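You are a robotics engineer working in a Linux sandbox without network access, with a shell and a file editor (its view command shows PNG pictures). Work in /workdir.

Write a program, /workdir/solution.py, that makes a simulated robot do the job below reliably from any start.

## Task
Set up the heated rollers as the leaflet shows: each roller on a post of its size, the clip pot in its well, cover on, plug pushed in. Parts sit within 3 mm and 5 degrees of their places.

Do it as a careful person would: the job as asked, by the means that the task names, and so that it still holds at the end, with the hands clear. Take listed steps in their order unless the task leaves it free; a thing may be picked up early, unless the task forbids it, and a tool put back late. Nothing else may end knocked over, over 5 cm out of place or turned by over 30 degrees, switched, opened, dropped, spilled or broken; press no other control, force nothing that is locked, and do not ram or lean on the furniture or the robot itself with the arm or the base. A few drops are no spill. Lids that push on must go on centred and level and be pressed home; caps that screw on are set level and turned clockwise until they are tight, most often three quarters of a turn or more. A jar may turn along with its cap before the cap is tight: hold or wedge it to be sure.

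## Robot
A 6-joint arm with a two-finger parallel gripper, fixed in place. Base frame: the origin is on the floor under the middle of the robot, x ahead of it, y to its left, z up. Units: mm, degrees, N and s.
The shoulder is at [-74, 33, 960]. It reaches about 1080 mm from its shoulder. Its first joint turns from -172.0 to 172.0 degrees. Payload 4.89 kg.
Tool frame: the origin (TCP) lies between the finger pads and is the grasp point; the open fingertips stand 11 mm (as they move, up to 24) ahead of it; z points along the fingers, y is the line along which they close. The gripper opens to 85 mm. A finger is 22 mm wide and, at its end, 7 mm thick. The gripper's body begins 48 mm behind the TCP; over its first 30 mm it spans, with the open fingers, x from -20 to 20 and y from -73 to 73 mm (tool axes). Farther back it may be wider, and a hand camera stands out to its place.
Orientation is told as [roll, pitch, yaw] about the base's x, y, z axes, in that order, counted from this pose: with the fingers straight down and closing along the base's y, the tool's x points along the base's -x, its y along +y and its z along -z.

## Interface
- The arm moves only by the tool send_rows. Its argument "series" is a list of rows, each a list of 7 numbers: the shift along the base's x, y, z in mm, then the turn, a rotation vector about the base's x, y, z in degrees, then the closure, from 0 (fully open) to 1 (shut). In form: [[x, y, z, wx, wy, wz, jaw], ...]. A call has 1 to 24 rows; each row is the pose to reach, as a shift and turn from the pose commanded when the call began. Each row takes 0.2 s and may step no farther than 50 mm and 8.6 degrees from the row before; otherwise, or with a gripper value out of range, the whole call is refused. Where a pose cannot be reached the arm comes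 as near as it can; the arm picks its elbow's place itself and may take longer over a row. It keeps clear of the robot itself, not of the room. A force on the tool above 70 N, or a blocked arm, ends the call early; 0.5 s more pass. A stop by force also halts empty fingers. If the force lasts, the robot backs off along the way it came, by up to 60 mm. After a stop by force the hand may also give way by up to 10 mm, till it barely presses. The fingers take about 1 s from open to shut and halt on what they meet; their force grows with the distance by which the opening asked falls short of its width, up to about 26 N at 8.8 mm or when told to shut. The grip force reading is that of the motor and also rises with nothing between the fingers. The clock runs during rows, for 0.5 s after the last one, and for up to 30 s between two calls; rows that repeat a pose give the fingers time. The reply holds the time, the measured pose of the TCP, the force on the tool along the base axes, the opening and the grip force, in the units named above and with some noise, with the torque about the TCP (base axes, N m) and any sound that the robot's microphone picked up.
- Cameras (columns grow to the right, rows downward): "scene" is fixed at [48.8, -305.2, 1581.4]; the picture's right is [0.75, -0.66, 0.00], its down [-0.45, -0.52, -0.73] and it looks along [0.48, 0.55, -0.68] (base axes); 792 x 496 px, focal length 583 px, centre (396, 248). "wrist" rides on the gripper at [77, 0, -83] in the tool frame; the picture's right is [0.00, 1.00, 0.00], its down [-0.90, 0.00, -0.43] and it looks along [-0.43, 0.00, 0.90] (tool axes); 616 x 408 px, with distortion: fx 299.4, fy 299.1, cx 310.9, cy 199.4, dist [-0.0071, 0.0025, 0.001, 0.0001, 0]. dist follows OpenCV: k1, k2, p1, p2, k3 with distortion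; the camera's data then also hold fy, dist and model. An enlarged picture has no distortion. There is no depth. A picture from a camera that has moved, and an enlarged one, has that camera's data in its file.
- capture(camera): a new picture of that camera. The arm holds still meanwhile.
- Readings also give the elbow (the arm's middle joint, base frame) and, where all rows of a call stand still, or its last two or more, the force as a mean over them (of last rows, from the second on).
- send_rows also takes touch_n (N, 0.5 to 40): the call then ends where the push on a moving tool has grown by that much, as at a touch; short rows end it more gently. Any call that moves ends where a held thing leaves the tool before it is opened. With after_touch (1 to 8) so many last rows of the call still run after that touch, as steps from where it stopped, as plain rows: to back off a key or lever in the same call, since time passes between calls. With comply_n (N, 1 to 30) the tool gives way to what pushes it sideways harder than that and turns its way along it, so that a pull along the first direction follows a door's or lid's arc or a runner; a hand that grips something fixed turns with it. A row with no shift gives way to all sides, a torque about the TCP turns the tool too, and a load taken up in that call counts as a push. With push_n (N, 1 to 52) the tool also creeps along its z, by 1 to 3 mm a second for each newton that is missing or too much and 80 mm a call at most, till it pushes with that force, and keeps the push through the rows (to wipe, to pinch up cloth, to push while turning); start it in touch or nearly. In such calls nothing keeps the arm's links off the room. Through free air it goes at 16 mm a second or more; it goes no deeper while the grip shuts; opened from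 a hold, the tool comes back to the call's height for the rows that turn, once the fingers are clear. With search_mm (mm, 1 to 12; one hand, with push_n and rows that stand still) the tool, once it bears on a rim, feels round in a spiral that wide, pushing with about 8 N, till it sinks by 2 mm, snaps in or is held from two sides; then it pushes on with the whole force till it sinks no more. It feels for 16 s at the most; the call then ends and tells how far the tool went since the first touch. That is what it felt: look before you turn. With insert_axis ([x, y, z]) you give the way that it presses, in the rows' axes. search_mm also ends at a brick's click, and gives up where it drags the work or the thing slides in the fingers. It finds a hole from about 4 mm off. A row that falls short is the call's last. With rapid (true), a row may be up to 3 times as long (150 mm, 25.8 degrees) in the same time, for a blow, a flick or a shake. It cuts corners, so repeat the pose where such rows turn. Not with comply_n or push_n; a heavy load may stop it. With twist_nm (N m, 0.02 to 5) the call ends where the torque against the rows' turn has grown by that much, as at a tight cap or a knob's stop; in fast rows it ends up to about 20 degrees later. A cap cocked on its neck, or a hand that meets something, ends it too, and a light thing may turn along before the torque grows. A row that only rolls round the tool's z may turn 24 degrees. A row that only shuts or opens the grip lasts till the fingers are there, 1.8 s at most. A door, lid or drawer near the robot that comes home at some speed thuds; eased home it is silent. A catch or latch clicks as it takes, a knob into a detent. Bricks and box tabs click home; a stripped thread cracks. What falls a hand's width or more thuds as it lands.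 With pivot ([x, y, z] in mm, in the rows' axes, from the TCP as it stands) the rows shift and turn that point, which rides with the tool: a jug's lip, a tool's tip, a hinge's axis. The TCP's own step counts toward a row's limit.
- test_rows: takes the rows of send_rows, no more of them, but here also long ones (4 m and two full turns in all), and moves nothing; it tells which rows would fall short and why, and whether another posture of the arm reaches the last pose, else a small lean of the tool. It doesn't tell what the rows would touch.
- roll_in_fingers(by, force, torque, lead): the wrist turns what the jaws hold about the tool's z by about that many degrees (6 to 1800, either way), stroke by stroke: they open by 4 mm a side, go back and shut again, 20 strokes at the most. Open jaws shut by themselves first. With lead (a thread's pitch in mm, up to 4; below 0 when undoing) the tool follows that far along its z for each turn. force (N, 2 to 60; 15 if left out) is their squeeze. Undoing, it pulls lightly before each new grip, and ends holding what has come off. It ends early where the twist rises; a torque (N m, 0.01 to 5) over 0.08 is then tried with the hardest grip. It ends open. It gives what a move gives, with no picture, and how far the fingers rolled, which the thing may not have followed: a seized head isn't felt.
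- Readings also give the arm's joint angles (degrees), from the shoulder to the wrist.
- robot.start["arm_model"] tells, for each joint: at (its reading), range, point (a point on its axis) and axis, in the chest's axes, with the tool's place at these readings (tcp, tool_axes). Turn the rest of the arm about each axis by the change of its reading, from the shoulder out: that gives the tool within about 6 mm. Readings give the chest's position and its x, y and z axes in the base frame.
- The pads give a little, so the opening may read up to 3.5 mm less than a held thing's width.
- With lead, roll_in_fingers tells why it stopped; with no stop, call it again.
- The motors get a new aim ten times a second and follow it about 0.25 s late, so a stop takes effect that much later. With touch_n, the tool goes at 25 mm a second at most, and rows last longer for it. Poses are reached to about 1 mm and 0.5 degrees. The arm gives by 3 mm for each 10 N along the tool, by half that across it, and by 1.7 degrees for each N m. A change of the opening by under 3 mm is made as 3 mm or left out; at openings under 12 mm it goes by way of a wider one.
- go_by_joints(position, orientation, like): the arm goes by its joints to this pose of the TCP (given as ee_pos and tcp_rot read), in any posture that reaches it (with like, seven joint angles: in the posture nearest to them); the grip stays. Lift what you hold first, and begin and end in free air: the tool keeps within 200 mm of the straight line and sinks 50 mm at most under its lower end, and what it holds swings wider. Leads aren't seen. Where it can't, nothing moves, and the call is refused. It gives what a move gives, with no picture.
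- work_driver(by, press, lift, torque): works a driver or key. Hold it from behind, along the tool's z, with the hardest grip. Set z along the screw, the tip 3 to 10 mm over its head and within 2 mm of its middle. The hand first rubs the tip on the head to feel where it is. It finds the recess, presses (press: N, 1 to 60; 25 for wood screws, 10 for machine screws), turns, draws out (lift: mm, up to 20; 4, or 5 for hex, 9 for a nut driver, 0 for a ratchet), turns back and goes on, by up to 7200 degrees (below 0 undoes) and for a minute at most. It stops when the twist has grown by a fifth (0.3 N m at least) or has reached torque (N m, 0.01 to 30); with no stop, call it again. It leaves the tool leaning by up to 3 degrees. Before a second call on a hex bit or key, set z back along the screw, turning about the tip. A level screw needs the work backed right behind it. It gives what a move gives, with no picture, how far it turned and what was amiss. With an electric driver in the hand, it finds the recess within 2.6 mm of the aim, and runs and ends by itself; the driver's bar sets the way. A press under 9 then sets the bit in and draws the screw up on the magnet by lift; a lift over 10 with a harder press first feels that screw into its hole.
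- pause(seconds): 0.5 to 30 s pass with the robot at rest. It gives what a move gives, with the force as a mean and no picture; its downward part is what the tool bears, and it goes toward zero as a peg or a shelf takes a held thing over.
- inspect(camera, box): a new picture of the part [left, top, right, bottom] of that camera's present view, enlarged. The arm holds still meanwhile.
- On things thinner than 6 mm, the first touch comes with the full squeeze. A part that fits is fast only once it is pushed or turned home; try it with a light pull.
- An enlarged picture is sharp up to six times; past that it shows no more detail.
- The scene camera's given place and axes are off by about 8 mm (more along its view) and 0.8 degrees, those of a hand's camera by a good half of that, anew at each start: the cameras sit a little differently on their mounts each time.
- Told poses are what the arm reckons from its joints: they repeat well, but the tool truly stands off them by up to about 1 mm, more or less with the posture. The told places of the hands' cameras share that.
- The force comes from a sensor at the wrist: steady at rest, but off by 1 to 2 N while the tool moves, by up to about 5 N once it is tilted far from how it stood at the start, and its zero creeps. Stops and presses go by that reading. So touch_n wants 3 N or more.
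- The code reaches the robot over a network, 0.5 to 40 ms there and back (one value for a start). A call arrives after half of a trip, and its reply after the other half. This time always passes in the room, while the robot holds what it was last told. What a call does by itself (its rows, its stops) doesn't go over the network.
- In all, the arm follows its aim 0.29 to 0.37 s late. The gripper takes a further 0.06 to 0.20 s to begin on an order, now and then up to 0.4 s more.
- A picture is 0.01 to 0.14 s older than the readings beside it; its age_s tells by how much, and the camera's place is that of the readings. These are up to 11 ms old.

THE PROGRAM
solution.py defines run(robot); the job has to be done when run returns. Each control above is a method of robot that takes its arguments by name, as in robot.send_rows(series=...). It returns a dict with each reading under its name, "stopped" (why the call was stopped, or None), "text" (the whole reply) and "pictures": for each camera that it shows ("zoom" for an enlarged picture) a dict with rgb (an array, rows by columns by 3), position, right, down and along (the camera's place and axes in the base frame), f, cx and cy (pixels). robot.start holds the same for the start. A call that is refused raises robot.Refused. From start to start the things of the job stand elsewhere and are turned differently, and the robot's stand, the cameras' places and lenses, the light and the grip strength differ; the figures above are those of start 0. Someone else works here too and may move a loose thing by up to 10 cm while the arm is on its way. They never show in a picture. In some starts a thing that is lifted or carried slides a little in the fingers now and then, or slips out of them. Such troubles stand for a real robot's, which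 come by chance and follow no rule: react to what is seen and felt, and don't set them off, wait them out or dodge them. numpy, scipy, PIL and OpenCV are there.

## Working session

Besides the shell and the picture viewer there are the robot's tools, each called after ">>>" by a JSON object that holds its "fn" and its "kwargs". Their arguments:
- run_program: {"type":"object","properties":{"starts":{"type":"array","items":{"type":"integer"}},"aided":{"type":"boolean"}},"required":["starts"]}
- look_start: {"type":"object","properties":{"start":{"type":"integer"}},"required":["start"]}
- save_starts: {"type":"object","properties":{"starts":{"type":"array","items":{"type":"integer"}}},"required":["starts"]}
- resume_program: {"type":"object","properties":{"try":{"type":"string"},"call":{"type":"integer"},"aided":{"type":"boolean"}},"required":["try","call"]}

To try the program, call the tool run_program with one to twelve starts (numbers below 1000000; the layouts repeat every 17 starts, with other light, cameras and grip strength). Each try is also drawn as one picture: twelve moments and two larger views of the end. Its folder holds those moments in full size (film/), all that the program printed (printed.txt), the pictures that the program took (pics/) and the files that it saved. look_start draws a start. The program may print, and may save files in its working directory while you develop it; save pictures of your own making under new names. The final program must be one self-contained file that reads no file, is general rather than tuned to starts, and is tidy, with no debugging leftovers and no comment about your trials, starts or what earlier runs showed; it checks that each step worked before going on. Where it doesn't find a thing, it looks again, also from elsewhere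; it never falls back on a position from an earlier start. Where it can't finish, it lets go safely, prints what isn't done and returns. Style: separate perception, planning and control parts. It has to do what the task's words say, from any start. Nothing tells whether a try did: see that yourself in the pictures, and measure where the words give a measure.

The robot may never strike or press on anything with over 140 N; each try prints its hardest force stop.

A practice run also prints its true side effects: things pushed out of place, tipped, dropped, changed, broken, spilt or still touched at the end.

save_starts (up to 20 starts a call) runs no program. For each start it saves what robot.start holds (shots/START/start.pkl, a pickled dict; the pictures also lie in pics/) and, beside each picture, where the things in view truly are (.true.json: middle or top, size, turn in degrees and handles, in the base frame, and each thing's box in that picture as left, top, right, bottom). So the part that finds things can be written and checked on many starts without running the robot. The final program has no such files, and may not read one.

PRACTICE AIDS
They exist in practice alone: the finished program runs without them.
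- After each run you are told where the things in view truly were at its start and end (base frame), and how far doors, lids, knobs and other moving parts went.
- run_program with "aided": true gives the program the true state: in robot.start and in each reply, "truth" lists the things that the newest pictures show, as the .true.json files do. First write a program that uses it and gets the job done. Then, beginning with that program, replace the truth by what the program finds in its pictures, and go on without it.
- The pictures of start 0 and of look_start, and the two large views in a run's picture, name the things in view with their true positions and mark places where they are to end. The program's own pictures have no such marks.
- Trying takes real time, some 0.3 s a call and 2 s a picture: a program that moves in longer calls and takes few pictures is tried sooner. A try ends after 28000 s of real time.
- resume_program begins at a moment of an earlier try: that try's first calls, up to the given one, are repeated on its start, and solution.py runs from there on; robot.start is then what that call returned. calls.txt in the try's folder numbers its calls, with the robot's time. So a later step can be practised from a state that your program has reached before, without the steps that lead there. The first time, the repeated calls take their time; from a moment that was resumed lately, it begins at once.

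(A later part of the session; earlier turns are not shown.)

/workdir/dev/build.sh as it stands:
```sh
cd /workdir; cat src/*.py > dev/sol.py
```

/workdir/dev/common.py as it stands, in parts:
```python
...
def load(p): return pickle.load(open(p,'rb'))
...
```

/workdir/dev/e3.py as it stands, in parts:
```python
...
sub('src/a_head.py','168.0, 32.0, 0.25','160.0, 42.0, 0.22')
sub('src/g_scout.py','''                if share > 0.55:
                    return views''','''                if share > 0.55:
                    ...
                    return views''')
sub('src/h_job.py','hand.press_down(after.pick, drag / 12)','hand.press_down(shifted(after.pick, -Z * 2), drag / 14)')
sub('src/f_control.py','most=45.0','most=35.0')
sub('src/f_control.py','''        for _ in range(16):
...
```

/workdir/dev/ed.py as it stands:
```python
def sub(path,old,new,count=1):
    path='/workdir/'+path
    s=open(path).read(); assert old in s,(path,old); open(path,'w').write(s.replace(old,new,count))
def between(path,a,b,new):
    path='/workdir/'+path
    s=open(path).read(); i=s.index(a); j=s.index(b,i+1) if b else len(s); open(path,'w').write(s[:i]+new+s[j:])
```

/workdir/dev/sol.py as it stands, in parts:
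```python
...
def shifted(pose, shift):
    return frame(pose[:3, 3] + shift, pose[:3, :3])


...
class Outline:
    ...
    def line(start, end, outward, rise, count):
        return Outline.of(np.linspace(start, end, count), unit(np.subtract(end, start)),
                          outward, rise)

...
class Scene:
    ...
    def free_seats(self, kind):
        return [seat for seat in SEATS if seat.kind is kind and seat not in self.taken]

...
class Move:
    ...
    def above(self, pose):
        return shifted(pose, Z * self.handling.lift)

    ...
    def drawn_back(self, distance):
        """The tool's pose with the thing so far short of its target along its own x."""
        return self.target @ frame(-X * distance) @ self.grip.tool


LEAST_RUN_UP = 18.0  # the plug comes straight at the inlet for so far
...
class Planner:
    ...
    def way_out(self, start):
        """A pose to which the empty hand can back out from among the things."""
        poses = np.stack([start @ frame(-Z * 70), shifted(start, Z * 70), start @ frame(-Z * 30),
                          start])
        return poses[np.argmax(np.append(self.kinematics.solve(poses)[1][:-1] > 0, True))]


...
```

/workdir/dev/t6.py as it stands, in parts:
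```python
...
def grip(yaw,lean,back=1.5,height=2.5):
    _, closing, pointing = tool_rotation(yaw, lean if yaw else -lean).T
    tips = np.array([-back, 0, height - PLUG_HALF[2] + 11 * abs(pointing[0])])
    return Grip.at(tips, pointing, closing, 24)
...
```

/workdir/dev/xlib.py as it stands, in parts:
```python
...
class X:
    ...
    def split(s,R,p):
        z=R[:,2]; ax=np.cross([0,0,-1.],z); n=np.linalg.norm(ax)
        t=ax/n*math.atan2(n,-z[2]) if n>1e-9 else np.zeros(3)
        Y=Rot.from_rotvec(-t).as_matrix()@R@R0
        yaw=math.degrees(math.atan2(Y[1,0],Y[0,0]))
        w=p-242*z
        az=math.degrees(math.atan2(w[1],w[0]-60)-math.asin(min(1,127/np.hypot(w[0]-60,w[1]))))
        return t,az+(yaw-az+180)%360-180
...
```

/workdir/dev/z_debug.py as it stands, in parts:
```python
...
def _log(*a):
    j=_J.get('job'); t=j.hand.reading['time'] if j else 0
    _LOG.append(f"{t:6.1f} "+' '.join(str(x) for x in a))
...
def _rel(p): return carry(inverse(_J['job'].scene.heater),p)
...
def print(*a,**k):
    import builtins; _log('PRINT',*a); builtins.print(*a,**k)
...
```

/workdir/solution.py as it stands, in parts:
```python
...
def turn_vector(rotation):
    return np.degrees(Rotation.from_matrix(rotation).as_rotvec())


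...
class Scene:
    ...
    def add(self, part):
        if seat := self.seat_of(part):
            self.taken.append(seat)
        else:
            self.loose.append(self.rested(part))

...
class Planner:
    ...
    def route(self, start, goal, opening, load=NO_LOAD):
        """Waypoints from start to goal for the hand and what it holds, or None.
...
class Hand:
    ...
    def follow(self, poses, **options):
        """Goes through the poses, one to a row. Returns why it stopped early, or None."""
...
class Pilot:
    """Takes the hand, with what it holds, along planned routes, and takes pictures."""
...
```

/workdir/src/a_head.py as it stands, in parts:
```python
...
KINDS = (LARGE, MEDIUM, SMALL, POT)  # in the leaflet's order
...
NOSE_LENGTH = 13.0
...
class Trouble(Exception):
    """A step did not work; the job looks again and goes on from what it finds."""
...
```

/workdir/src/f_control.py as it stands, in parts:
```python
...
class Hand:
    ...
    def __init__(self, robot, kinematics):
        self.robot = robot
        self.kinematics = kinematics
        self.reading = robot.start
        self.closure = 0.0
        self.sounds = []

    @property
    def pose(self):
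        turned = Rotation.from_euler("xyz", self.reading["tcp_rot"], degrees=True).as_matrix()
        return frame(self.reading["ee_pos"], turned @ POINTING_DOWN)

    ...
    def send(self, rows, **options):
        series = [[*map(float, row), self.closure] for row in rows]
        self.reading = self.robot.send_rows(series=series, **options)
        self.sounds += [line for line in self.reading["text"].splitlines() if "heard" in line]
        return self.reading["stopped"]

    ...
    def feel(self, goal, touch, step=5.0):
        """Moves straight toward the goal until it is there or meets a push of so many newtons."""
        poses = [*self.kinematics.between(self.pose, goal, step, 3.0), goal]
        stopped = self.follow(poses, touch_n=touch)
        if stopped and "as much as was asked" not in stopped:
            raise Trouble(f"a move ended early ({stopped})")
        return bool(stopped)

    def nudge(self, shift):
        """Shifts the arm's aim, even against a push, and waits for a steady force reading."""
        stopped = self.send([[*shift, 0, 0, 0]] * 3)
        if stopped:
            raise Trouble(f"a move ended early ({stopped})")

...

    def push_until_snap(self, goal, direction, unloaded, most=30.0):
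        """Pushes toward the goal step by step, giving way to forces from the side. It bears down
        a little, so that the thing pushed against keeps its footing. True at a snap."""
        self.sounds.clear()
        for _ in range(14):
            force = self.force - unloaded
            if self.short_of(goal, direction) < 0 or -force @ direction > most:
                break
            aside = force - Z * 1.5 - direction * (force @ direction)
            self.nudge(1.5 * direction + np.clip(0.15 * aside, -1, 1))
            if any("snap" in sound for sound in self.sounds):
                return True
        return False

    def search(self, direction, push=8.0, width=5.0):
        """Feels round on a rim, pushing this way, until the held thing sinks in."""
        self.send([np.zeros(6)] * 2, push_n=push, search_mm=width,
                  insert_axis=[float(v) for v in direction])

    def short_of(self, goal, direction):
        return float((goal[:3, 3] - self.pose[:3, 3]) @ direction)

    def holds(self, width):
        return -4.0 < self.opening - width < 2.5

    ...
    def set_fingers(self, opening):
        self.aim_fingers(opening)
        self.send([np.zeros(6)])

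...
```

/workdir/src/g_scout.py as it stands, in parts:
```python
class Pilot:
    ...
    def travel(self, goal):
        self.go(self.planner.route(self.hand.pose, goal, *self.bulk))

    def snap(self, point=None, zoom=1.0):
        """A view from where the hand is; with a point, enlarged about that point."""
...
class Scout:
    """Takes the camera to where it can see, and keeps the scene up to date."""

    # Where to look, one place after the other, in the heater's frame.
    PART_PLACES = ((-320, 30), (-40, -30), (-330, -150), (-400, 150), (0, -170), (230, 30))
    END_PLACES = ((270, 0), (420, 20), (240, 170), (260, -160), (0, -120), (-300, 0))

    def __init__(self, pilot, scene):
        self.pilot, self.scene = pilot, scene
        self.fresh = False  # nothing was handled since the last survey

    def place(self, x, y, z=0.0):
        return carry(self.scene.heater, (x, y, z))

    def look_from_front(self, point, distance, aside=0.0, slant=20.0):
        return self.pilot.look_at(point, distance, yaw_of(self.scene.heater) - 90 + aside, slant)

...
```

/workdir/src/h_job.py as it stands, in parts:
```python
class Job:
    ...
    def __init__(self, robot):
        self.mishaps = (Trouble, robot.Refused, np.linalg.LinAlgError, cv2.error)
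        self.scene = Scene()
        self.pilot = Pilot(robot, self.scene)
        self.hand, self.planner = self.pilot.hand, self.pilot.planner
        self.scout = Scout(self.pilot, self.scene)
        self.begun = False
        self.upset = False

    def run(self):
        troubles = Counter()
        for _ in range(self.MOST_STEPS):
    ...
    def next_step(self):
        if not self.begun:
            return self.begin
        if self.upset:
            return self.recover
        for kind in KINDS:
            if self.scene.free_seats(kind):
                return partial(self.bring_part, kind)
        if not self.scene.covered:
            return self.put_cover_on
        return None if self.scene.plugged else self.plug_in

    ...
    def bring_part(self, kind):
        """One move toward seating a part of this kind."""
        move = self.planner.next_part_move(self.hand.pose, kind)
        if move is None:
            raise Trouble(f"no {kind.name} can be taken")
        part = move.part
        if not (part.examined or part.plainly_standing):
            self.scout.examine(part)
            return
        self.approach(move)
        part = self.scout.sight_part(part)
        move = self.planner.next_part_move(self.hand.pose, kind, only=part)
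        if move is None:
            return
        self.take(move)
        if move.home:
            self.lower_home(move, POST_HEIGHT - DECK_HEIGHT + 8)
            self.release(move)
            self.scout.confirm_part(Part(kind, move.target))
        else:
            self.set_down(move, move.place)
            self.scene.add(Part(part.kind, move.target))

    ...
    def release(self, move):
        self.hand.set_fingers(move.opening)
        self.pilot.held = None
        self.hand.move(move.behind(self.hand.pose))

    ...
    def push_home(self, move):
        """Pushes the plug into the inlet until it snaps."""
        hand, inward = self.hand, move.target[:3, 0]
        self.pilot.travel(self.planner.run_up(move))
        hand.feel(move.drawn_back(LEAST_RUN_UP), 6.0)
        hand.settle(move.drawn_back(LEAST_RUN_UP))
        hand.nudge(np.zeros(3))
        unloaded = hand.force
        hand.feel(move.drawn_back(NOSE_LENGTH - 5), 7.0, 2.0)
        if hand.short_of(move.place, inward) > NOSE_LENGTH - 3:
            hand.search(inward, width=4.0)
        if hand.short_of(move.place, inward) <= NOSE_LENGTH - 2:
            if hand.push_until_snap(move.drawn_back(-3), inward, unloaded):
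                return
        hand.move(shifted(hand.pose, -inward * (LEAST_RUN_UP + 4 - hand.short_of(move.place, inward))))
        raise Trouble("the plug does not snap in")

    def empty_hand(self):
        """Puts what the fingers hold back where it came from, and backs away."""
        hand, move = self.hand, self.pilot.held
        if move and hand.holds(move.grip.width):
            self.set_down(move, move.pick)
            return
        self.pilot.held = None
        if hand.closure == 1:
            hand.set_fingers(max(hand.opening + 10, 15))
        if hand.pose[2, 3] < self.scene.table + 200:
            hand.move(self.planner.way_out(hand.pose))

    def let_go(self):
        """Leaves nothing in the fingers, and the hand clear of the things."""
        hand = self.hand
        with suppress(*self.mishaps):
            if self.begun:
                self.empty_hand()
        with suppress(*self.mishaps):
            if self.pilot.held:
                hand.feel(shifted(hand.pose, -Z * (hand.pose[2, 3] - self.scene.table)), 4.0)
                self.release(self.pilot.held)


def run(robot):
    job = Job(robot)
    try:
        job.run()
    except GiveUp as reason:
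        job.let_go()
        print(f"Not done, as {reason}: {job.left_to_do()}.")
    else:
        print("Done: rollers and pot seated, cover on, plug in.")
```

```bash
cd /workdir/dev && cat common.py | head -60; cat > t20.py <<'E'
import glob,pickle,numpy as np,sys
np.set_printoptions(precision=1,suppress=True,linewidth=200)
for d in sorted(sum([glob.glob(f'../runs/{p}*') for p in sys.argv[1:]],[])):
    try: D=pickle.load(open(d+'/data.pkl','rb'))
    except: continue
    s=D['shots'][-1]; T=s.get('truth') or []
    p=[t for t in T if 'plug' in t['name']]; h=[t for t in T if 'roller heater' in t['name']]
    if not p or not h: continue
    p,h=p[0],h[0]
    L=open(d+'/log.txt').read().splitlines()
    rel=[l for l in L if 'release, off' in l][-1]; fit=[l for l in L if 'plug_is_in' in l][-1]
    y=np.radians(h['yaw'] if 'yaw' in h else h['turn']); R=np.array([[np.cos(y),np.sin(y),0],[-np.sin(y),np.cos(y),0],[0,0,1]])
    k='yaw' if 'yaw' in h else 'turn'
    print(d[8:],R@(np.array(p['centre'])-h['centre']),(p[k]-h[k]-90+90)%180-90,p.get('tilt'),p['size'],rel[23:],fit[25:])
print(p)
E
python3 t20.py 011 012 013 014 015 016
```

```text
import os,glob,pickle,time,subprocess
subprocess.run(['bash','/workdir/dev/build.sh'])
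from sol import *
np.set_printoptions(precision=2,suppress=True,linewidth=170)
DS=sorted(glob.glob('/workdir/runs/00[89]_start*/data.pkl'),key=lambda p:int(p.split('start')[1].split('/')[0])%17)
def num(p): return int(p.split('start')[1].split('/')[0])
def load(p): return pickle.load(open(p,'rb'))
def mk(s,mount):
    if s['cam']=='scene': return View(s,Mount())
    if 'tool' in s: return View(s,mount,s['tool'],s['opening'])
    return View(s,mount,frame(s['p'],s['R']),s['width'])
def u8(v): return np.ascontiguousarray(np.clip(v.image,0,255).astype(np.uint8))
def dots(im,px,c=(255,0,0),r=8):
    for u in np.reshape(px,(-1,2)):
        if np.abs(u).max()<5000: cv2.circle(im,tuple(np.int32(u*16).tolist()),r,c,-1,cv2.LINE_AA,4)
    return im
def sheet(ims,cols,out='/workdir/pics/a.png',sc=1):
    h=max(i.shape[0] for i in ims); w=max(i.shape[1] for i in ims); W=np.zeros((h*-(-len(ims)//cols),w*cols,3),np.uint8)
    for k,i in enumerate(ims): W[k//cols*h:k//cols*h+i.shape[0],k%cols*w:k%cols*w+i.shape[1]]=i if i.ndim==3 else i[...,None]
    if sc!=1: W=cv2.resize(W,None,fx=sc,fy=sc,interpolation=cv2.INTER_AREA if sc<1 else cv2.INTER_CUBIC)
    cv2.imwrite(out,W[...,::-1])
def trueH(i):
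    import json
    T=json.load(open(f'/workdir/shots/{i}/pics/000_scene.true.json'))['things']; pl=[t for t in T if 'plug' in t['name']][0]
    return level([*pl['centre'][:2],740],pl['yaw']-180)@frame([-220,-149.3,0])
def run(name): 
    D=load(f'/workdir/runs/{name}/data.pkl')
    for s in D['shots']:
        if 'rgb' not in s: s['rgb']=cv2.imdecode(np.frombuffer(s['jpg'],np.uint8),1)
    return D['shots']
def V(s):
    m=Mount(); m.error=s['mount'].copy(); m.gains=s.get('gains',np.ones(3))
    return View(s,Mount()) if s['cam']=='scene' else View(s,m,s['tool'],s['opening'])
def scene_of(s):
    sc=Scene(**s['scene']); sc.loose=[Part(KINDS[k],p) for k,p in s['loose']]; sc.taken=[SEATS[i] for i in s['taken']]; return sc
def draw(v,outline_of,pose,im=None,c=(255,0,0),r=8):
    im=u8(v) if im is None else im
    return dots(im,v.project(carry(pose,outline_of(v,pose).points)),c,r)
011_start0 [154.  30. -29.] 1.0 90 [24.0, 17.0, 43.0] [-0.9 -0.8  0.5] [-0.  -0.8  0.4] [-0.4 -0.7 -0. ] [ 0.   0.  -0.2] share 0.58
011_start14 [154.  30. -29.] 1.0 90 [24.0, 17.0, 43.0] [-1.  -0.1 -0.1] [-0.1 -0.6 -0.1] [ 0.2 -0.2 -0. ] [0.  0.  0.4] share 0.58
011_start2 [154.  30. -29.] 0.0 90 [24.0, 17.0, 43.0] [ 0.2 -0.   0.2] [-0.2 -0.4  0.3] [-0.2 -0.3 -0. ] [ 0.   0.  -0.4] share 0.62
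011_start4 [154.  30. -29.] 2.0 90 [24.0, 17.0, 43.0] [-1.  -0.3  0. ] [ 0.4 -0.4  0.1] [-0.7  0.2 -0. ] [0.  0.  0.9] share 0.60Traceback (most recent call last):
  File "/workdir/dev/t20.py", line 11, in <module>
    rel=[l for l in L if 'release, off' in l][-1]; fit=[l for l in L if 'plug_is_in' in l][-1]
                                                       ~~~~~~~~~~~~~~~~~~~~~~~~~~~~~~~~~~~^^^^
IndexError: list index out of range
```

```bash
cd /workdir/dev && sed -i "s/    rel=\[l for/    if not any('plug_is_in' in l for l in L): continue\n    rel=[l for/" t20.py && python3 t20.py 012 013 014 015 016
```

```text
012_start171 [154.  30. -29.] 1.0 90 [24.0, 17.0, 43.0] [-0.6 -0.2 -1.9] [-0.1 -0.2 -0.2] [-0.4 -0.6 -0. ] [ 0.   0.  -0.2] share 0.63
012_start173 [153.  30. -29.] 1.0 90 [24.0, 17.0, 43.0] [-1.5 -0.1  0.6] [ 0.  -0.6  0.2] [-0.4 -0.5 -0. ] [0.  0.  0.6] share 0.60
012_start175 [153.  30. -29.] 1.0 90 [24.0, 17.0, 43.0] [-2.1 -0.5  1.9] [-0.3 -0.9  0.2] [-0.2 -1.1  0. ] [0.  0.  0.8] share 0.58
012_start176 [153.  31. -29.] 1.0 90 [24.0, 17.0, 43.0] [-1.5  0.3  0.6] [-0.  -0.6  0.5] [-0.4 -0.4 -0. ] [0.  0.  0.5] share 0.60
012_start177 [203. 139. -45.] -90.0 90 [24.0, 17.0, 43.0] [ 0.1 -0.   0.5] [0.3 0.  0.2] [-0.9 -0.2 -0. ] [0. 0. 0.] share 0.13
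012_start179 [153.  30. -29.] 0.0 90 [24.0, 17.0, 43.0] [-1.4 -0.1  0.4] [-0.2 -0.5  0.2] [-0.5 -0.3 -0. ] [0.  0.  0.2] share 0.58
012_start180 [153.  30. -29.] 1.0 90 [24.0, 17.0, 43.0] [-0.5  0.2 -0.8] [ 0.2 -0.2 -0. ] [-0.4 -0.1 -0. ] [0.  0.  0.1] share 0.56
012_start181 [154.  30. -29.] 1.0 90 [24.0, 17.0, 43.0] [-2.2 -0.2 -1.2] [ 0.2 -0.7  0.2] [-1.7 -0.  -0. ] [ 0.  0. -0.] share 0.60
012_start182 [154.1  31.1 -29. ] 1.0 90 [24.0, 17.0, 43.0] [-1.1  0.7  0.7] [ 0.1 -0.6 -0.1] [-0.2 -0.4 -0. ] [0.  0.  0.2] share 0.58
012_start183 [154.  31. -29.] 1.0 90 [24.0, 17.0, 43.0] [-0.4 -0.3 -0.7] [-0.2 -0.1  0. ] [-0.2 -1.   0. ] [0.  0.  0.7] share 0.60
012_start185 [154.  31. -29.] 1.0 91 [24.0, 17.0, 43.0] [-1.2 -0.5  2.2] [ 0.3 -0.9  0.2] [-0.1 -0.6 -0. ] [0.  0.  0.3] share 0.54
012_start186 [153.6  31.3 -29. ] 1.0 90 [24.0, 17.0, 43.0] [-0.9  0.2  0.6] [ 0.1 -0.5  0.2] [-0.  -0.8  0. ] [0.  0.  0.7] share 0.58
014_start177 [154.  31. -29.] 3.0 90 [24.0, 17.0, 43.0] [-0.  -0.1  0.7] [-0.2 -2.9  0.1] [-0.6 -0.9 -0. ] [0.  0.  1.3] share 0.92
015_start177 [154.  31. -29.] 2.0 90 [24.0, 17.0, 43.0] [0.6 0.4 0.7] [-0.2 -3.2  0.6] [-0.3 -0.6 -0. ] [0.  0.  1.1] share 0.98
016_start204 [155.  31. -29.] 4.0 90 [24.0, 17.0, 43.0] [-2.1 -0.4 -0.8] [-0.3 -0.1 -0.3] [-2.  -0.9 -0. ] [0.  0.  1.2] share 0.60
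016_start211 [154.  30. -29.] 2.0 90 [24.0, 17.0, 43.0] [ 0.3 -1.1  0.7] [ 0.6 -2.2  0.3] [-0.1  0.8 -0.1] [0.  0.  0.5] share 0.52
016_start213 [154.  31. -29.] 4.0 90 [24.0, 17.0, 43.0] [-1.3 -0.  -0.4] [ 0.2 -0.2 -0.4] [-0.7 -0.8 -0. ] [0.  0.  0.7] share 0.62
016_start214 [155.  31. -29.] 4.0 91 [24.0, 17.0, 43.0] [0.3 0.2 0.7] [-0.  -4.2 -0.3] [-1.2 -1.5  0. ] [0. 0. 2.] share 0.60
016_start215 [155.  31. -29.] 4.0 91 [24.0, 17.0, 43.0] [-2.6  0.2 -0.2] [-0.3 -0.2 -0. ] [-2.1 -0.5 -0. ] [0.  0.  1.2] share 0.60
016_start216 [154.9  31.8 -29. ] 4.0 91 [24.0, 17.0, 43.0] [-2.  -0.5  0. ] [-0.1 -0.1  0.1] [-1.1 -1.1  0. ] [0.  0.  1.8] share 0.63
016_start217 [154.  30. -29.] 1.0 90 [24.0, 17.0, 43.0] [-1.  -0.3 -0.3] [-0.   0.1  0.6] [-0.2 -0.2 -0. ] [ 0.   0.  -0.3] share 0.54
016_start219 [154.  31. -29.] 3.0 90 [24.0, 17.0, 43.0] [-1.4 -0.7  1.2] [ 0.3 -1.7  0.1] [-0.3 -0.7 -0. ] [0.  0.  0.5] share 0.58
016_start220 [154.  30. -29.] 1.0 90 [24.0, 17.0, 43.0] [-1.2 -0.9  0.2] [-0.4  0.1  0.2] [-0.3 -0.  -0. ] [ 0.  0. -0.] share 0.52
016_start228 [225. -39. -19.] 1.0 91 [24.0, 17.0, 43.0] [-15.5   0.   10.3] [ 0.3 -0.2  0.1] [-0.6 -0.1 -0. ] [ 0.  0. -0.] share 0.15
016_start229 [154.  31. -29.] 3.0 90 [24.0, 17.0, 43.0] [-0.5 -0.6 -0.7] [-0.2 -0.4 -0.1] [-0.6 -0.9 -0. ] [0.  0.  1.4] share 0.58
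{'name': 'heater plug', 'centre': [586.0, 59.0, 764.0], 'size': [24.0, 17.0, 43.0], 'yaw': 3.0, 'tilt': 90, 'foot_top_z': [755.0, 773.0]}
```

```bash
cd /workdir && for s in 016_start214 016_start211 016_start213 012_start171 012_start175; do tail -16 runs/$s/log.txt | head -12 | sed "s/'insert_axis'.*}//" | cut -c1-200; echo; done
```

```text
 412.5    gauged [-1.4 -0.1 -0.2] 18.0
 415.3    send 6 {'touch_n': 6.0}  F [ 0.2 -0.2  0.2] [186.5  30.1  46.2] 
 417.6    nudge [0. 0. 0.] F [ 0.2 -0.2  0. ] [186.8  30.3  47. ] [-17.9   0.1 -54.4]
 419.2    send 6 {'touch_n': 7.0} stopped in row 6: the force on the tool changed by as much a F [ 0.1 -0.7  0. ] [181.3  29.9  47.1] 
 427.1    send 2 {'push_n': 8.0, 'search_mm': 4.0,  stopped in row 2: it sank and bears again, or is held from t F [-0.5 -7.  -0.1] [171.9  30.3  45.8] 
 428.2    nudge [-0.1  1.5 -0.2] F [ 0.7 -3.3  0.1] [171.8  30.3  45.9] [-14.   -0.  -55.6]
 429.5    nudge [ 0.1  1.5 -0.2] F [-0.4 -5.8  0.4] [171.6  30.4  46.1] [-13.7  -0.1 -55.6]
 430.7    nudge [-0.1  1.5 -0.2] F [-0.4 -8.8  2.2] [171.2  30.4  46.1] [-13.6  -0.1 -55.7]
 431.9     ['heard: snap']
 431.9    nudge [-0.1  1.5  0.1] F [ 0.5 -6.3  1.8] [168.3  30.3  46.2] [-13.7   0.  -55.6]
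 431.9    release, off [0.3 0.2 0.7] [-0.  -4.2 -0.3]
 441.5 #71 look_at_inlet

 441.2    nudge [0. 0. 0.] F [0.1 0.1 0.1] [183.9  30.   44.6] [ -8.7  -0.1 -56.6]
 443.0    send 7 {'touch_n': 7.0} stopped in row 7: the force on the tool changed by as much a F [ 0.1 -0.3  0.3] [178.3  30.8  44.7] 
 447.8    send 2 {'push_n': 8.0, 'search_mm': 4.0,  stopped in row 2: it sank and bears again, or is held from t F [ 0.1 -5.9  0. ] [169.1  29.9  43.2] 
 449.1    nudge [-0.   1.5 -0.2] F [ 1.4 -4.   0.1] [169.1  29.8  43.2] [ -6.7  -0.5 -56.9]
 450.3    nudge [ 0.2  1.5 -0.2] F [-0.2 -7.4  0.1] [169.   29.8  43.4] [ -6.5  -0.7 -56.9]
 451.5    nudge [-0.1  1.5 -0.2] F [ 0.1 -6.   2. ] [166.7  29.6  43.5] [ -6.6  -0.7 -56.9]
 452.8     ['heard: snap']
 452.8    nudge [-0.   1.5  0.1] F [ 1.2 -6.4 -0.1] [165.4  29.5  43.5] [ -6.5  -0.6 -56.9]
 452.8    release, off [ 0.3 -1.1  0.7] [ 0.6 -2.2  0.3]
 490.2 #61 look_at_inlet
 490.2    fit track_heater [-2.8  0.9  0. ] [ 0.   0.  -0.2] share 0.13
 493.1 #62 review_heater

 394.6    send 6 {'touch_n': 6.0}  F [-0.2  0.6 -1. ] [187.5  29.8  44.2] 
 395.8    nudge [0. 0. 0.] F [-0.1  0.6 -1.2] [187.5  29.8  44.2] [-19.6   0.1 -53.8]
 397.7    send 6 {'touch_n': 7.0}  F [-0.2 -2.1 -0.8] [178.1  30.1  44.4] 
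 398.9    nudge [-0.   1.5 -0.2] F [-0.1 -2.2 -0.7] [177.4  30.1  44.3] [-19.7  -0.3 -53.8]
 400.2    nudge [ 0.   1.5 -0.1] F [-0.3 -4.3 -1.1] [176.1  29.9  44.5] [-19.5  -0.3 -53.9]
 401.4    nudge [-0.   1.5 -0.2] F [-0.1 -5.9 -1.8] [175.5  29.8  44.6] [-19.4  -0.3 -53.9]
 402.7    nudge [ 0.   1.5 -0.3] F [-1.4 -7.6  0.3] [174.8  30.1  44.5] [-19.5  -0.4 -53.9]
 403.9    nudge [-0.2  1.5  0. ] F [-0.2 -7.2  0.4] [172.7  30.   44.6] [-19.5  -0.2 -53.9]
 405.2     ['heard: snap']
 405.2    nudge [-0.   1.5  0. ] F [ 0.  -6.1  0.5] [171.1  29.8  44.4] [-19.5  -0.2 -53.9]
 405.2    release, off [-1.3 -0.  -0.4] [ 0.2 -0.2 -0.4]
 415.2 #59 look_at_inlet

 322.4 #54 sight_thing
 322.4    fit sight_thing [ 0.   0.2 -0.7] [ 0.   0.  -0.8] share 0.91
 322.4 TAKE plug [221.5 154.8   8.5] home [160.  30.  24.] slant 20 tilt 20 cost 11.2
 325.0    send 8 {'touch_n': 6.0}  F [-0.1  0.   0.4] [221.6 164.4  29.5] 
 327.3    took 23.9
 330.5 #55 push_home
 330.5    fit held [ 0.1 -0.3 -0.9] [ 0.   0.2 -0.1] share 0.91
 333.7    send 12 {'touch_n': 6.0}  F [ 0.1 -0.7 -0.8] [187.5  30.4  43.8] 
 338.8    send 7 {'touch_n': 10.0}  F [-0.6 -3.7  1.7] [177.3  30.2  45. ] 
 341.0    send 8 {'touch_n': 25.0}  F [ -2.  -12.2   3.2] [170.8  30.1  45.3] ['heard: snap']
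 341.0    release, off [-0.6 -0.2 -1.9] [-0.1 -0.2 -0.2]
 350.9 #56 look_at_inlet

 519.0 #103 push_home
 519.0    fit held [-0.6 -0.1  3.2] [ 0.   0.5 -0.1] share 0.79
 522.2    send 12 {'touch_n': 6.0}  F [1.1 0.3 0. ] [188.   30.1  47.2] 
 527.1    send 7 {'touch_n': 10.0} stopped in row 6: the force on the tool changed by as much a F [ 1.3 -0.9 -0.3] [184.   30.6  46.8] 
 529.4 #104 push_home
 529.4    fit held [-0.1  0.1  0.2] [ 0.  -0.6 -0. ] share 0.83
 532.6    send 12 {'touch_n': 6.0}  F [1.2 0.1 0.6] [188.3  29.9  47.2] 
 535.4    send 7 {'touch_n': 10.0} stopped in row 6: the force on the tool changed by as much a F [ 1.2 -0.1 -0.2] [184.9  30.2  48.3] 
 542.4    send 2 {'push_n': 8.0, 'search_mm': 3.0,  stopped in row 2: it sank and bears again, or is held from t F [ 1.1 -6.2  0.2] [175.6  29.5  45.5] 
 544.5    send 7 {'touch_n': 25.0}  F [ 2.5 -9.8 -6.7] [171.6  29.4  45.4] ['heard: snap']
 544.5    release, off [-2.1 -0.5  1.9] [-0.3 -0.9  0.2]
 554.7 #105 look_at_inlet
```

```bash
cd /workdir/dev && cat ed.py && cat > e30.py <<'E'
from ed import *
between('src/f_control.py','    def push_until_snap(','    def search(','''    def push_in(self, goal, direction, unloaded, firm=14.0, most=30.0):
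        """Pushes toward the goal step by step, until the push is firm after a snap. It gives way to
        the sides, and bears down a little so that the thing pushed against keeps its footing."""
        for _ in range(20):
            force = self.force - unloaded
            push = -force @ direction
            if self.short_of(goal, direction) < 0 or push > (firm if self.snapped else most):
                break
            aside = force - Z * 1.5 + direction * push
            self.nudge(1.5 * direction + np.clip(0.15 * aside, -1, 1))

''')
sub('src/f_control.py','        self.sounds = []\n','        self.snapped = False  # the last sound heard was a snap\n')
sub('src/f_control.py','''        self.sounds += [line for line in self.reading["text"].splitlines() if "heard" in line]
''','''        for line in self.reading["text"].splitlines():
            if "heard" in line:
                self.snapped = line.rfind("snap") > line.rfind("pop")
''')
between('src/h_job.py','        unloaded = hand.force\n','    def empty_hand(','''        unloaded, hand.snapped = hand.force, False
        hand.feel(move.drawn_back(NOSE_LENGTH - 5), 7.0, 2.0)
        if hand.short_of(move.place, inward) > NOSE_LENGTH - 3:
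            hand.search(inward, width=4.0)
        if hand.short_of(move.place, inward) <= NOSE_LENGTH - 2:
            hand.push_in(move.drawn_back(-4), inward, unloaded)
        if not hand.snapped:
            back = LEAST_RUN_UP + 4 - hand.short_of(move.place, inward)
            hand.move(shifted(hand.pose, -inward * back))
            raise Trouble("the plug does not snap in")

''')
between('src/h_job.py','    def empty_hand(','def run(robot)','''    def empty_hand(self):
        """Puts what the fingers hold back where it came from, or else straight down; backs away."""
        hand, move = self.hand, self.pilot.held
        if move and hand.holds(move.grip.width):
            with suppress(Trouble):
                self.pilot.travel(move.above(move.pick))
            height = hand.pose[2, 3] - self.scene.table
            with suppress(Trouble):
                hand.feel(shifted(hand.pose, -Z * height), 4.0, 4.0)
            self.release(move)
        self.pilot.held = None
        if hand.closure == 1:
            hand.set_fingers(max(hand.opening + 10, 15))
        if hand.pose[2, 3] < self.scene.table + 160:
            hand.move(self.planner.way_out(hand.pose))

    def let_go(self):
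        """Leaves nothing in the fingers, and the hand clear of the things."""
        if self.begun:
            with suppress(*self.mishaps):
                self.empty_hand()
            with suppress(*self.mishaps):
                self.scout.look_from_front(self.scout.place(0, 0, 70), 400)


''')
sub('src/h_job.py','''        for kind in KINDS:
            if self.scene.free_seats(kind):
                return partial(self.bring_part, kind)
''','''        if kinds := list(filter(self.scene.free_seats, KINDS)):
            return partial(self.bring_part, min(kinds, key=lambda kind: self.balks[kind] // 3))
''')
sub('src/h_job.py','''        self.upset = False

    def run(self):''','''        self.upset = False
        self.balks = Counter()  # a kind of which no part can be taken is put off for a while

    def run(self):''')
sub('src/h_job.py','''        if move is None:
            raise Trouble(f"no {kind.name} can be taken")''','''        if move is None:
            self.balks[kind] += 1
            raise Trouble(f"no {kind.name} can be taken")''')
sub('src/g_scout.py','''    PART_PLACES = ((-320, 30), (-40, -30), (-330, -150), (-400, 150), (0, -170), (230, 30))
''','''    PART_PLACES = ((-320, 30), (-40, -30), (-330, -150), (-400, 150), (0, -170), (-30, 140),
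                   (230, 30), (450, -50))
''')
E
python3 e30.py; grep -n "sounds" ../src/*.py z_debug.py; cat mkres.py; cat x2.py
```

```text
def sub(path,old,new,count=1):
    path='/workdir/'+path
    s=open(path).read(); assert old in s,(path,old); open(path,'w').write(s.replace(old,new,count))
def between(path,a,b,new):
    path='/workdir/'+path
    s=open(path).read(); i=s.index(a); j=s.index(b,i+1) if b else len(s); open(path,'w').write(s[:i]+new+s[j:])
# usage: mkres.py RUN SHOT BODYFILE -> solution.py that restores the job's state as at that shot, then runs BODYFILE's exp(job, robot)
import sys,pickle,base64,zlib,glob
run,i,body=sys.argv[1],int(sys.argv[2]),sys.argv[3]
D=pickle.load(open(f'/workdir/runs/{run}/data.pkl','rb')); s=dict(D['shots'][i]); s.pop('truth',None)
w=[dict(x) for x in D['shots'] if x['cam']=='wrist' and x['f']<400][0]; w.pop('truth',None)
st={k:v for k,v in D['start'].items() if k!='truth'}
s.pop('jpg')
def plain(o):
    import numpy as np
    if isinstance(o,np.ndarray): return ('__a',o.tolist())
    if isinstance(o,np.generic): return o.item()
    if isinstance(o,dict): return {k:plain(v) for k,v in o.items()}
    if isinstance(o,(list,tuple)): return [plain(v) for v in o]
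    return o
blob=base64.b64encode(zlib.compress(pickle.dumps(plain((s,w,st))))).decode()
src=''.join(open(f).read() for f in sorted(glob.glob('/workdir/src/*.py')))+open('/workdir/dev/z_debug.py').read()
src+=f'''
import base64 as _b, zlib as _z, types as _ty
def _un(o):
    if isinstance(o,tuple) and o and o[0]=='__a': return np.array(o[1])
    if isinstance(o,dict): return {{k:_un(v) for k,v in o.items()}}
    if isinstance(o,list): return [_un(v) for v in o]
    return o
_S,_W,_ST=_un(_pk.loads(_z.decompress(_b.b64decode("{blob}"))))
def _run(robot):
    _W['rgb']=cv2.imdecode(np.frombuffer(_W['jpg'],np.uint8),1)
    st=dict(_ST); st['pictures']={{'wrist':_W}}
    job=Job(_ty.SimpleNamespace(start=st,Refused=robot.Refused))
    job.planner.camera=inverse(_W['tool'])@job.pilot.lens.told
    job.hand.robot=robot; job.hand.reading=robot.start; job.pilot.mount.error=_S['mount']; job.pilot.mount.gains=_S.get('gains',np.ones(3))
    sc=job.scene
    for k,v in _S['scene'].items(): setattr(sc,k,v)
    sc.loose=[Part(KINDS[k],p) for k,p in _S['loose']]; sc.taken=[SEATS[i] for i in _S['taken']]
    job.begun=True
    exp(job,robot)
'''+open(body).read()
open('/workdir/solution.py','w').write(src)
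def exp(job,robot):
    sc=job.scene; sc.loose_plug=None
    job.hand.closure=0.0
    try: job.run()
    except GiveUp as r: job.let_go(); print('gave up',r)
```

```bash
cd /workdir && cat src/c3_parts.py
```

```text
def part_outline(kind, view, pose):
    """The edges of a roller or the pot that this view can see."""
    eye, radius, half = carry(inverse(pose), view.eye), kind.radius, kind.length / 2
    tint, blue = np.array(kind.tint), Z
    rim_rise = -tint if kind is POT else -blue
    spokes = ring(1.0, 0.0, 32)
    around = np.cross(Z, spokes)
    facing = spokes @ eye - radius
    near = facing > 0.12 * np.linalg.norm(eye)
    pieces = []

    def arc(keep, height, outward, rise, inset=0.0):
        pieces.append(Outline.of(spokes * (radius - inset) + Z * height, around, outward,
                                 rise).only(keep))

    for end in (1, -1):
        if end * eye[2] > half:
            arc(facing < 0, end * (half - 0.8), spokes, rim_rise)
        else:
            arc(near, end * (half - 0.8), end * Z, rim_rise)
        if kind is POT:
            arc(near, LABEL[end > 0], end * Z, -blue)
        else:
            arc(near, end * (half - RING_WIDTH), end * Z, BRIGHTER)
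    if kind is not POT and eye[2] - half > 0.25 * np.linalg.norm(eye):
        arc(slice(None), half, spokes, BRIGHTER, RING_WIDTH)
    away = math.hypot(*eye[:2])
    if away > 1.5 * radius:
        spans = ((-half + 3, LABEL[0] - 2), (LABEL[1] + 2, half - 3)) if kind is POT else (
            (-half + 7, -3), (3, half - 7))
        for side, (low, high) in itertools.product((1, -1), spans):
            out = turn(Z * side * math.degrees(math.acos(radius / away))) @ (eye * (1, 1, 0)) / away
            foot = out * (radius - 0.3)
            pieces.append(Outline.line(foot + Z * low, foot + Z * high, out, -tint, 5))
    return Outline.join(pieces)


@cache
def coloured_patches(kind):
    """Points spread over the coloured faces of a part, and each one's normal times its area."""
    radius, half = kind.radius, kind.length / 2
    if kind is POT:
        spans, faces, disc = ((-half, LABEL[0], 1), (LABEL[1], half, 3)), (1, -1), radius
    else:
        spans, faces, disc = ((RING_WIDTH - half, half - RING_WIDTH, 5),), (1,), radius - RING_WIDTH
    points, areas = [], []
    for low, high, count in spans:
        for row in range(count):
            spokes = ring(1.0, 0.0, 12) @ turn(Z * 15 * row)
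            points.append(spokes * radius + Z * (low + (row + 0.5) * (high - low) / count))
            areas.append(spokes * 2 * np.pi * radius / 12 * (high - low) / count)
    for end in faces:
        face = np.concatenate([ring(0.35 * disc, end * half, 3), ring(0.8 * disc, end * half, 9)])
        points.append(face)
        areas.append(np.tile(Z * end * np.pi * disc ** 2 / len(face), (len(face), 1)))
    return np.concatenate(points), np.concatenate(areas)


class Evidence:
    """What some views say for and against a part of one kind being at a place.

    Its colour speaks for it, the bare room against it; other parts and the fingers may hide it.
    """

    def __init__(self, kind, views, others=()):
        self.kind, self.views = kind, views
        self.unknown = [np.maximum(1 - view.clear, sum(
            view.colours[other] for other in KINDS if other is not kind)) for view in views]
        for part in others:
            self.set_aside(part)

    def set_aside(self, part):
        self.unknown = [np.maximum(unknown, view.covered_by([part.solid], 1.0))
                        for view, unknown in zip(self.views, self.unknown)]

    def layers(self, near, blur):
        """For each view, how far each pixel speaks for and against; blurred by so many mm."""
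        layers = []
        for view, unknown in zip(self.views, self.unknown):
            colour, counts = view.colours[self.kind], np.clip(1 - unknown, 0, 1)
            bare = (1 - colour) * (1 - view.glare(self.kind))
            layer = np.dstack([colour * counts, bare * counts]).astype(np.float32)
            sigma = float(np.clip(blur * view.scale(near), 0.5, 12))
            layers.append(cv2.GaussianBlur(layer, (0, 0), sigma))
        return layers

    def weigh(self, centres, axes, layers):
        """For each pose, the area (mm²) that speaks for it and the area that speaks against."""
        points, areas = coloured_patches(self.kind)
        glancing = 0.3 * np.linalg.norm(areas, axis=1)  # seen so flat, a face may lose its colour
        side = unit(np.cross(axes, (0.6, 0.79, 0.1)))
        rotations = np.stack([side, np.cross(axes, side), axes], 1)
        points, areas = points @ rotations + centres[:, None], areas @ rotations
        pro, contra = np.zeros((2, len(centres)))
        for view, layer in zip(self.views, layers):
            shown = (areas * unit(view.eye - centres)[:, None]).sum(2)
            votes = view.sample(layer, view.project(points))
            pro += (votes[..., 0] * np.maximum(shown, 0)).sum(1)
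            contra += (votes[..., 1] * np.maximum(shown - glancing, 0)).sum(1)
        return pro, contra

    def judge(self, pose):
        centre, axis = pose[:3, 3], pose[:3, 2]
        pro, contra = self.weigh(centre[None], axis[None], self.layers(centre, 0.5))
        return float(pro[0]), float(contra[0])

    def match(self, near, spread, floor=-np.inf, axis=None, sway=0.25):
        """The pose about this place that the colours speak for most."""
        random = np.random.default_rng(0)
        axes = unit(random.normal(size=(240, 3))) if axis is None else np.tile(axis, (40, 1))
        if axis is None:
            axes[:60, 2] = 0
            axes = unit(axes * np.where(axes[:, 2:] < 0, -1, 1))
        centres = np.tile(near, (len(axes), 1))
        for blur, rounds in ((3.0, 6), (1.2, 8)):
            layers = self.layers(near, blur)
            for _ in range(rounds):
                copies = max(2, 240 // len(axes))
                fresh = np.repeat(np.arange(copies) > 0, len(axes))[:, None]
                centres, axes = np.tile(centres, (copies, 1)), np.tile(axes, (copies, 1))
                centres = centres + fresh * random.normal(size=centres.shape) * spread
                axes = unit(axes + fresh * random.normal(size=axes.shape) * sway)
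                centres[:, 2] = np.maximum(centres[:, 2], floor + depth_below(self.kind, axes))
                pro, contra = self.weigh(centres, axes, layers)
                order = np.argsort(1.3 * contra - pro)[:max(8, len(axes) // 8)]
                centres, axes = centres[order], axes[order]
                spread, sway = spread * 0.8, sway * 0.82
        return axis_frame(centres[0], axes[0])

    def likely_places(self, points):
        """How much of the colour lies about each point in the views that see it."""
        total, count = np.zeros(len(points)), np.zeros(len(points))
        for view, unknown in zip(self.views, self.unknown):
            colour = (view.colours[self.kind] * np.clip(1 - unknown, 0, 1)).astype(np.float32)
            blur = 0.5 * self.kind.radius * view.focal[0] / np.linalg.norm(
                points - view.eye, axis=1).min().clip(250)
            pixels = view.project(points)
            seen = view.sample(view.clear, pixels)
            total += seen * np.log(view.sample(cv2.GaussianBlur(colour, (0, 0), blur), pixels) + 0.03)
            count += seen
        return np.where(count > 1.5, np.exp(total / np.maximum(count, 1)), 0)


def depth_below(kind, axes):
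    """How far a part with this axis reaches down from its middle."""
    upright = np.abs(axes[..., 2]).clip(0, 1)
    return kind.length / 2 * upright + kind.radius * np.sqrt(1 - upright ** 2)


def fit_part(kind, views, pose, leeway=(4, 4, 4, 8, 8, 0), reaches=(3, 2, 1.5)):
    pose, share = fit_outline(views, partial(part_outline, kind), pose, leeway, reaches)
    return Part(kind, pose, share)


def label_vote(view, pose):
    """Above zero if the pot's label reads upright: its tall line lies just below its middle."""
    eye = carry(inverse(pose), view.eye)
    spokes = ring(1.0, 0.0, 280)
    spokes = spokes[spokes @ unit(eye) > 0.45]
    if len(spokes) == 0:
        return 0.0
    rows = np.linspace(-10, 10, 41)
    points = carry(pose, POT.radius * spokes + (rows + np.mean(LABEL))[:, None, None] * Z)
    light = view.sample(view.image, view.project(points))[..., 1]
    ink = np.clip(0.92 - light / np.maximum(np.percentile(light, 85, axis=0), 1), 0, 0.5)
    ink *= view.sees(points).all(0)
    return float(-5 * ink.sum(1) @ (np.sign(rows) * (np.abs(rows) < 3.4)))


def top_vote(kind, views, pose):
    """Above zero if the part is the way round that the pose says.

    A roller's top is coloured, or in a glare as bright as its rim; its bottom has a dark hole.
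    """
    if kind is POT:
        return sum(label_vote(view, pose) for view in views) + 400 * pose[2, 2]
    vote, disc = 0.0, kind.radius - RING_WIDTH
    for view, end in itertools.product(views, (1, -1)):
        height = end * kind.length / 2
        face = carry(pose, np.concatenate([ring(share * disc, height, 6) for share in (0.25, 0.55)]))
        shown = end * pose[:3, 2] @ unit(view.eye - face[0]) - 0.2
        pixels = view.project(face)
        counts = view.sample(view.clear - sum(
            view.colours[other] for other in KINDS if other is not kind), pixels).clip(0, 1)
        rim = view.sample(view.hsv[2], view.project(carry(pose, ring(disc + 2, height, 12))))
        bright = ramp(view.sample(view.hsv[2], pixels) / (np.median(rim) + 0.01), 0.8, 0.95)
        like_top = np.maximum(view.sample(view.colours[kind], pixels), 0.7 * bright)
        vote += end * max(shown, 0) * np.mean((2 * like_top - 1) * counts) * 700
    return vote


def resolve_part(kind, views, pose, leeway=(4, 4, 4, 8, 8, 0)):
    """Fits a part, and turns it end for end if its top proves to be at the other end."""
    part = fit_part(kind, views, pose, leeway)
    vote = top_vote(kind, views, part.pose)
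    if vote < 0:
        shift = sum(LABEL) if kind is POT else 0.0
        part = fit_part(kind, views, nudged(part.pose, (0, 0, shift, 180, 0, 0)), leeway)
    return replace(part, top_evidence=abs(vote))


def part_near(evidence, place, floor):
    """The part of the evidence's kind about this place, or None. Standing is tried first."""
    def mark_of(part):
        pro, contra = evidence.judge(part.pose)
        good = pro > 2 * contra and pro > 250 and part.score > 0.35
        return part.score * math.sqrt(pro - contra) if good else 0.0

    resolve = partial(resolve_part, evidence.kind, evidence.views)
    parts = [resolve(evidence.match(place, 8.0, floor, Z, 0.0))]
    marks = [1.1 * mark_of(parts[0])]
    if not (marks[0] and parts[0].tilt < 3 and parts[0].score > 0.62):
        free = evidence.match(place, 8.0, floor)
        for pose in (free, evidence.match(free[:3, 3], 4.0, floor, -free[:3, 2], 0.2)):
            parts.append(resolve(pose))
            marks.append(mark_of(parts[-1]))
    return parts[np.argmax(marks)] if max(marks) else None


def find_parts(kind, views, count, known, zone, floor):
    """Up to so many parts of the kind about the points of the zone, besides the known parts."""
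    evidence = Evidence(kind, views, [part for part in known if part.kind is kind])
    found, open_places = [], np.ones(len(zone), bool)
    likely = evidence.likely_places(zone)
    for _ in range(count + 5):
        for part in (*known, *found):
            open_places &= part.solid.distance(zone) > 4
        best = np.argmax(likely * open_places)
        if len(found) == count or likely[best] * open_places[best] < 0.14:
            break
        open_places &= np.linalg.norm(zone - zone[best], axis=1) > 24
        part = part_near(evidence, zone[best], floor)
        if part and all(other.solid.distance(part.centre) > 4 for other in (*known, *found)):
            found.append(part)
            evidence.set_aside(part)
            likely = evidence.likely_places(zone)
    return found


def follow_part(view, part):
    """The part after the small slide and turn on its support that this view shows."""
    leeway = (5, 5, 0, 0, 0, 0 if part.tilt < 1 else 6)
    pose, share = fit_outline([view], partial(part_outline, part.kind), part.pose, leeway,
                              (10, 5, 2.5, 1.5), frame(part.centre))
    return replace(part, pose=pose, score=share)


def verdict_on(part, views, others):
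    """True if the views show the part where it is said to be, False if not, None if hidden."""
    alike = [other for other in others if other.kind is part.kind
             and np.linalg.norm(other.centre - part.centre) > part.kind.radius]
    pro, contra = Evidence(part.kind, views, alike).judge(part.pose)
    return None if max(pro, contra) < 120 else pro > 2 * contra


def is_gone(part, view):
    """Whether a view from above shows neither the colour nor the outline of a standing part."""
    points = carry(part.pose, np.concatenate([
        ring(share * part.kind.radius, part.kind.length / 2, 8) for share in (0.25, 0.5)]))
    if not view.sees(points).all():
        return False
    colour = view.sample(view.colours[part.kind], view.project(points)).mean()
    return colour < 0.2 and fit_part(part.kind, [view], part.pose, (1, 1, 1, 1, 1, 0)).score < 0.35


def stray_colour(view, place, solids):
    """The area (mm²) in the parts' colours about this place that the solids do not explain."""
    about = view.covered_by([Cylinder(frame(place), 60.0, 50.0)], 0.0)
    stray = (sum(view.colours.values()) > 0.7) & (about > view.covered_by(solids, 5.0))
    return cv2.erode(stray.astype(np.uint8), np.ones((5, 5))).sum() / view.scale(place) ** 2
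```

```bash
cd /workdir/dev && cat > e31.py <<'E'
from ed import *
sub('src/h_job.py','''            with suppress(Trouble):
                self.pilot.travel(move.above(move.pick))
            height = hand.pose[2, 3] - self.scene.table
            with suppress(Trouble):
                hand.feel(shifted(hand.pose, -Z * height), 4.0, 4.0)
''','''            if route := self.planner.route(hand.pose, move.above(move.pick), *self.pilot.bulk):
                hand.move(*route)
            with suppress(Trouble):
                hand.feel(shifted(hand.pose, Z * (self.scene.table - hand.pose[2, 3])), 4.0, 4.0)
''')
E
python3 e31.py
cat > z_fault.py <<'E'


# ---- development only: drops put in on purpose, to practise the recovery
_F={'n':0,'seen':[],'done':set()}
_travel=Pilot.travel
def _ftravel(self,goal):
    mv=self.held
    if 'rng' not in _F:
        _F['rng']=np.random.default_rng(int(self.hand.robot.start['pictures']['wrist']['rgb'].sum())%100000)
        _F['at']=set(_F['rng'].choice(13,PART_DROPS,replace=False).tolist())
    hit=False
    if mv is not None and mv.home and not any(m is mv for m in _F['seen']):
        _F['seen'].append(mv); name=mv.handling.name
        if mv.part: hit=_F['n'] in _F['at']; _F['n']+=1
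        elif name not in _F['done'] and name in THING_DROPS: hit=True; _F['done'].add(name)
    if not hit: return _travel(self,goal)
    hand=self.hand; route=self.planner.route(hand.pose,goal,*self.bulk); poses,last=[],hand.pose
    for p in route: poses+=[*hand.kinematics.between(last,p,45,8.0),p]; last=p
    k=int(_F['rng'].uniform(0.15,1.0)*len(poses)); base=hand.pose
    poses=(poses+[poses[-1]]*3)[:k+3]
    if len(poses)>20: hand.follow(poses[:-20]); poses=poses[-20:]; base=hand.pose
    rows=[[*map(float,p[:3,3]-base[:3,3]),*map(float,turn_vector(p[:3,:3]@base[:3,:3].T)),1.0 if i<len(poses)-3 else float(1-min(85,mv.grip.width+14)/85)] for i,p in enumerate(poses)]
    hand.reading=hand.robot.send_rows(series=rows)
    _log('INJECT drop',name,'about',_rel(poses[-2][:3,3]),hand.reading['stopped'],[l for l in hand.reading['text'].splitlines() if 'heard' in l])
    hand.set_fingers(0.0)
    raise Trouble('injected drop')
Pilot.travel=_ftravel
E
cat > mkfault.sh <<'E'
cd /workdir; (cat src/*.py dev/z_debug.py; echo "PART_DROPS=$1; THING_DROPS='$2'.split()"; cat dev/z_fault.py) > solution.py
E
bash mkfault.sh 2 "cover plug"; cd ..; python3 -c "import solution"
```

```text
(no output)
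```

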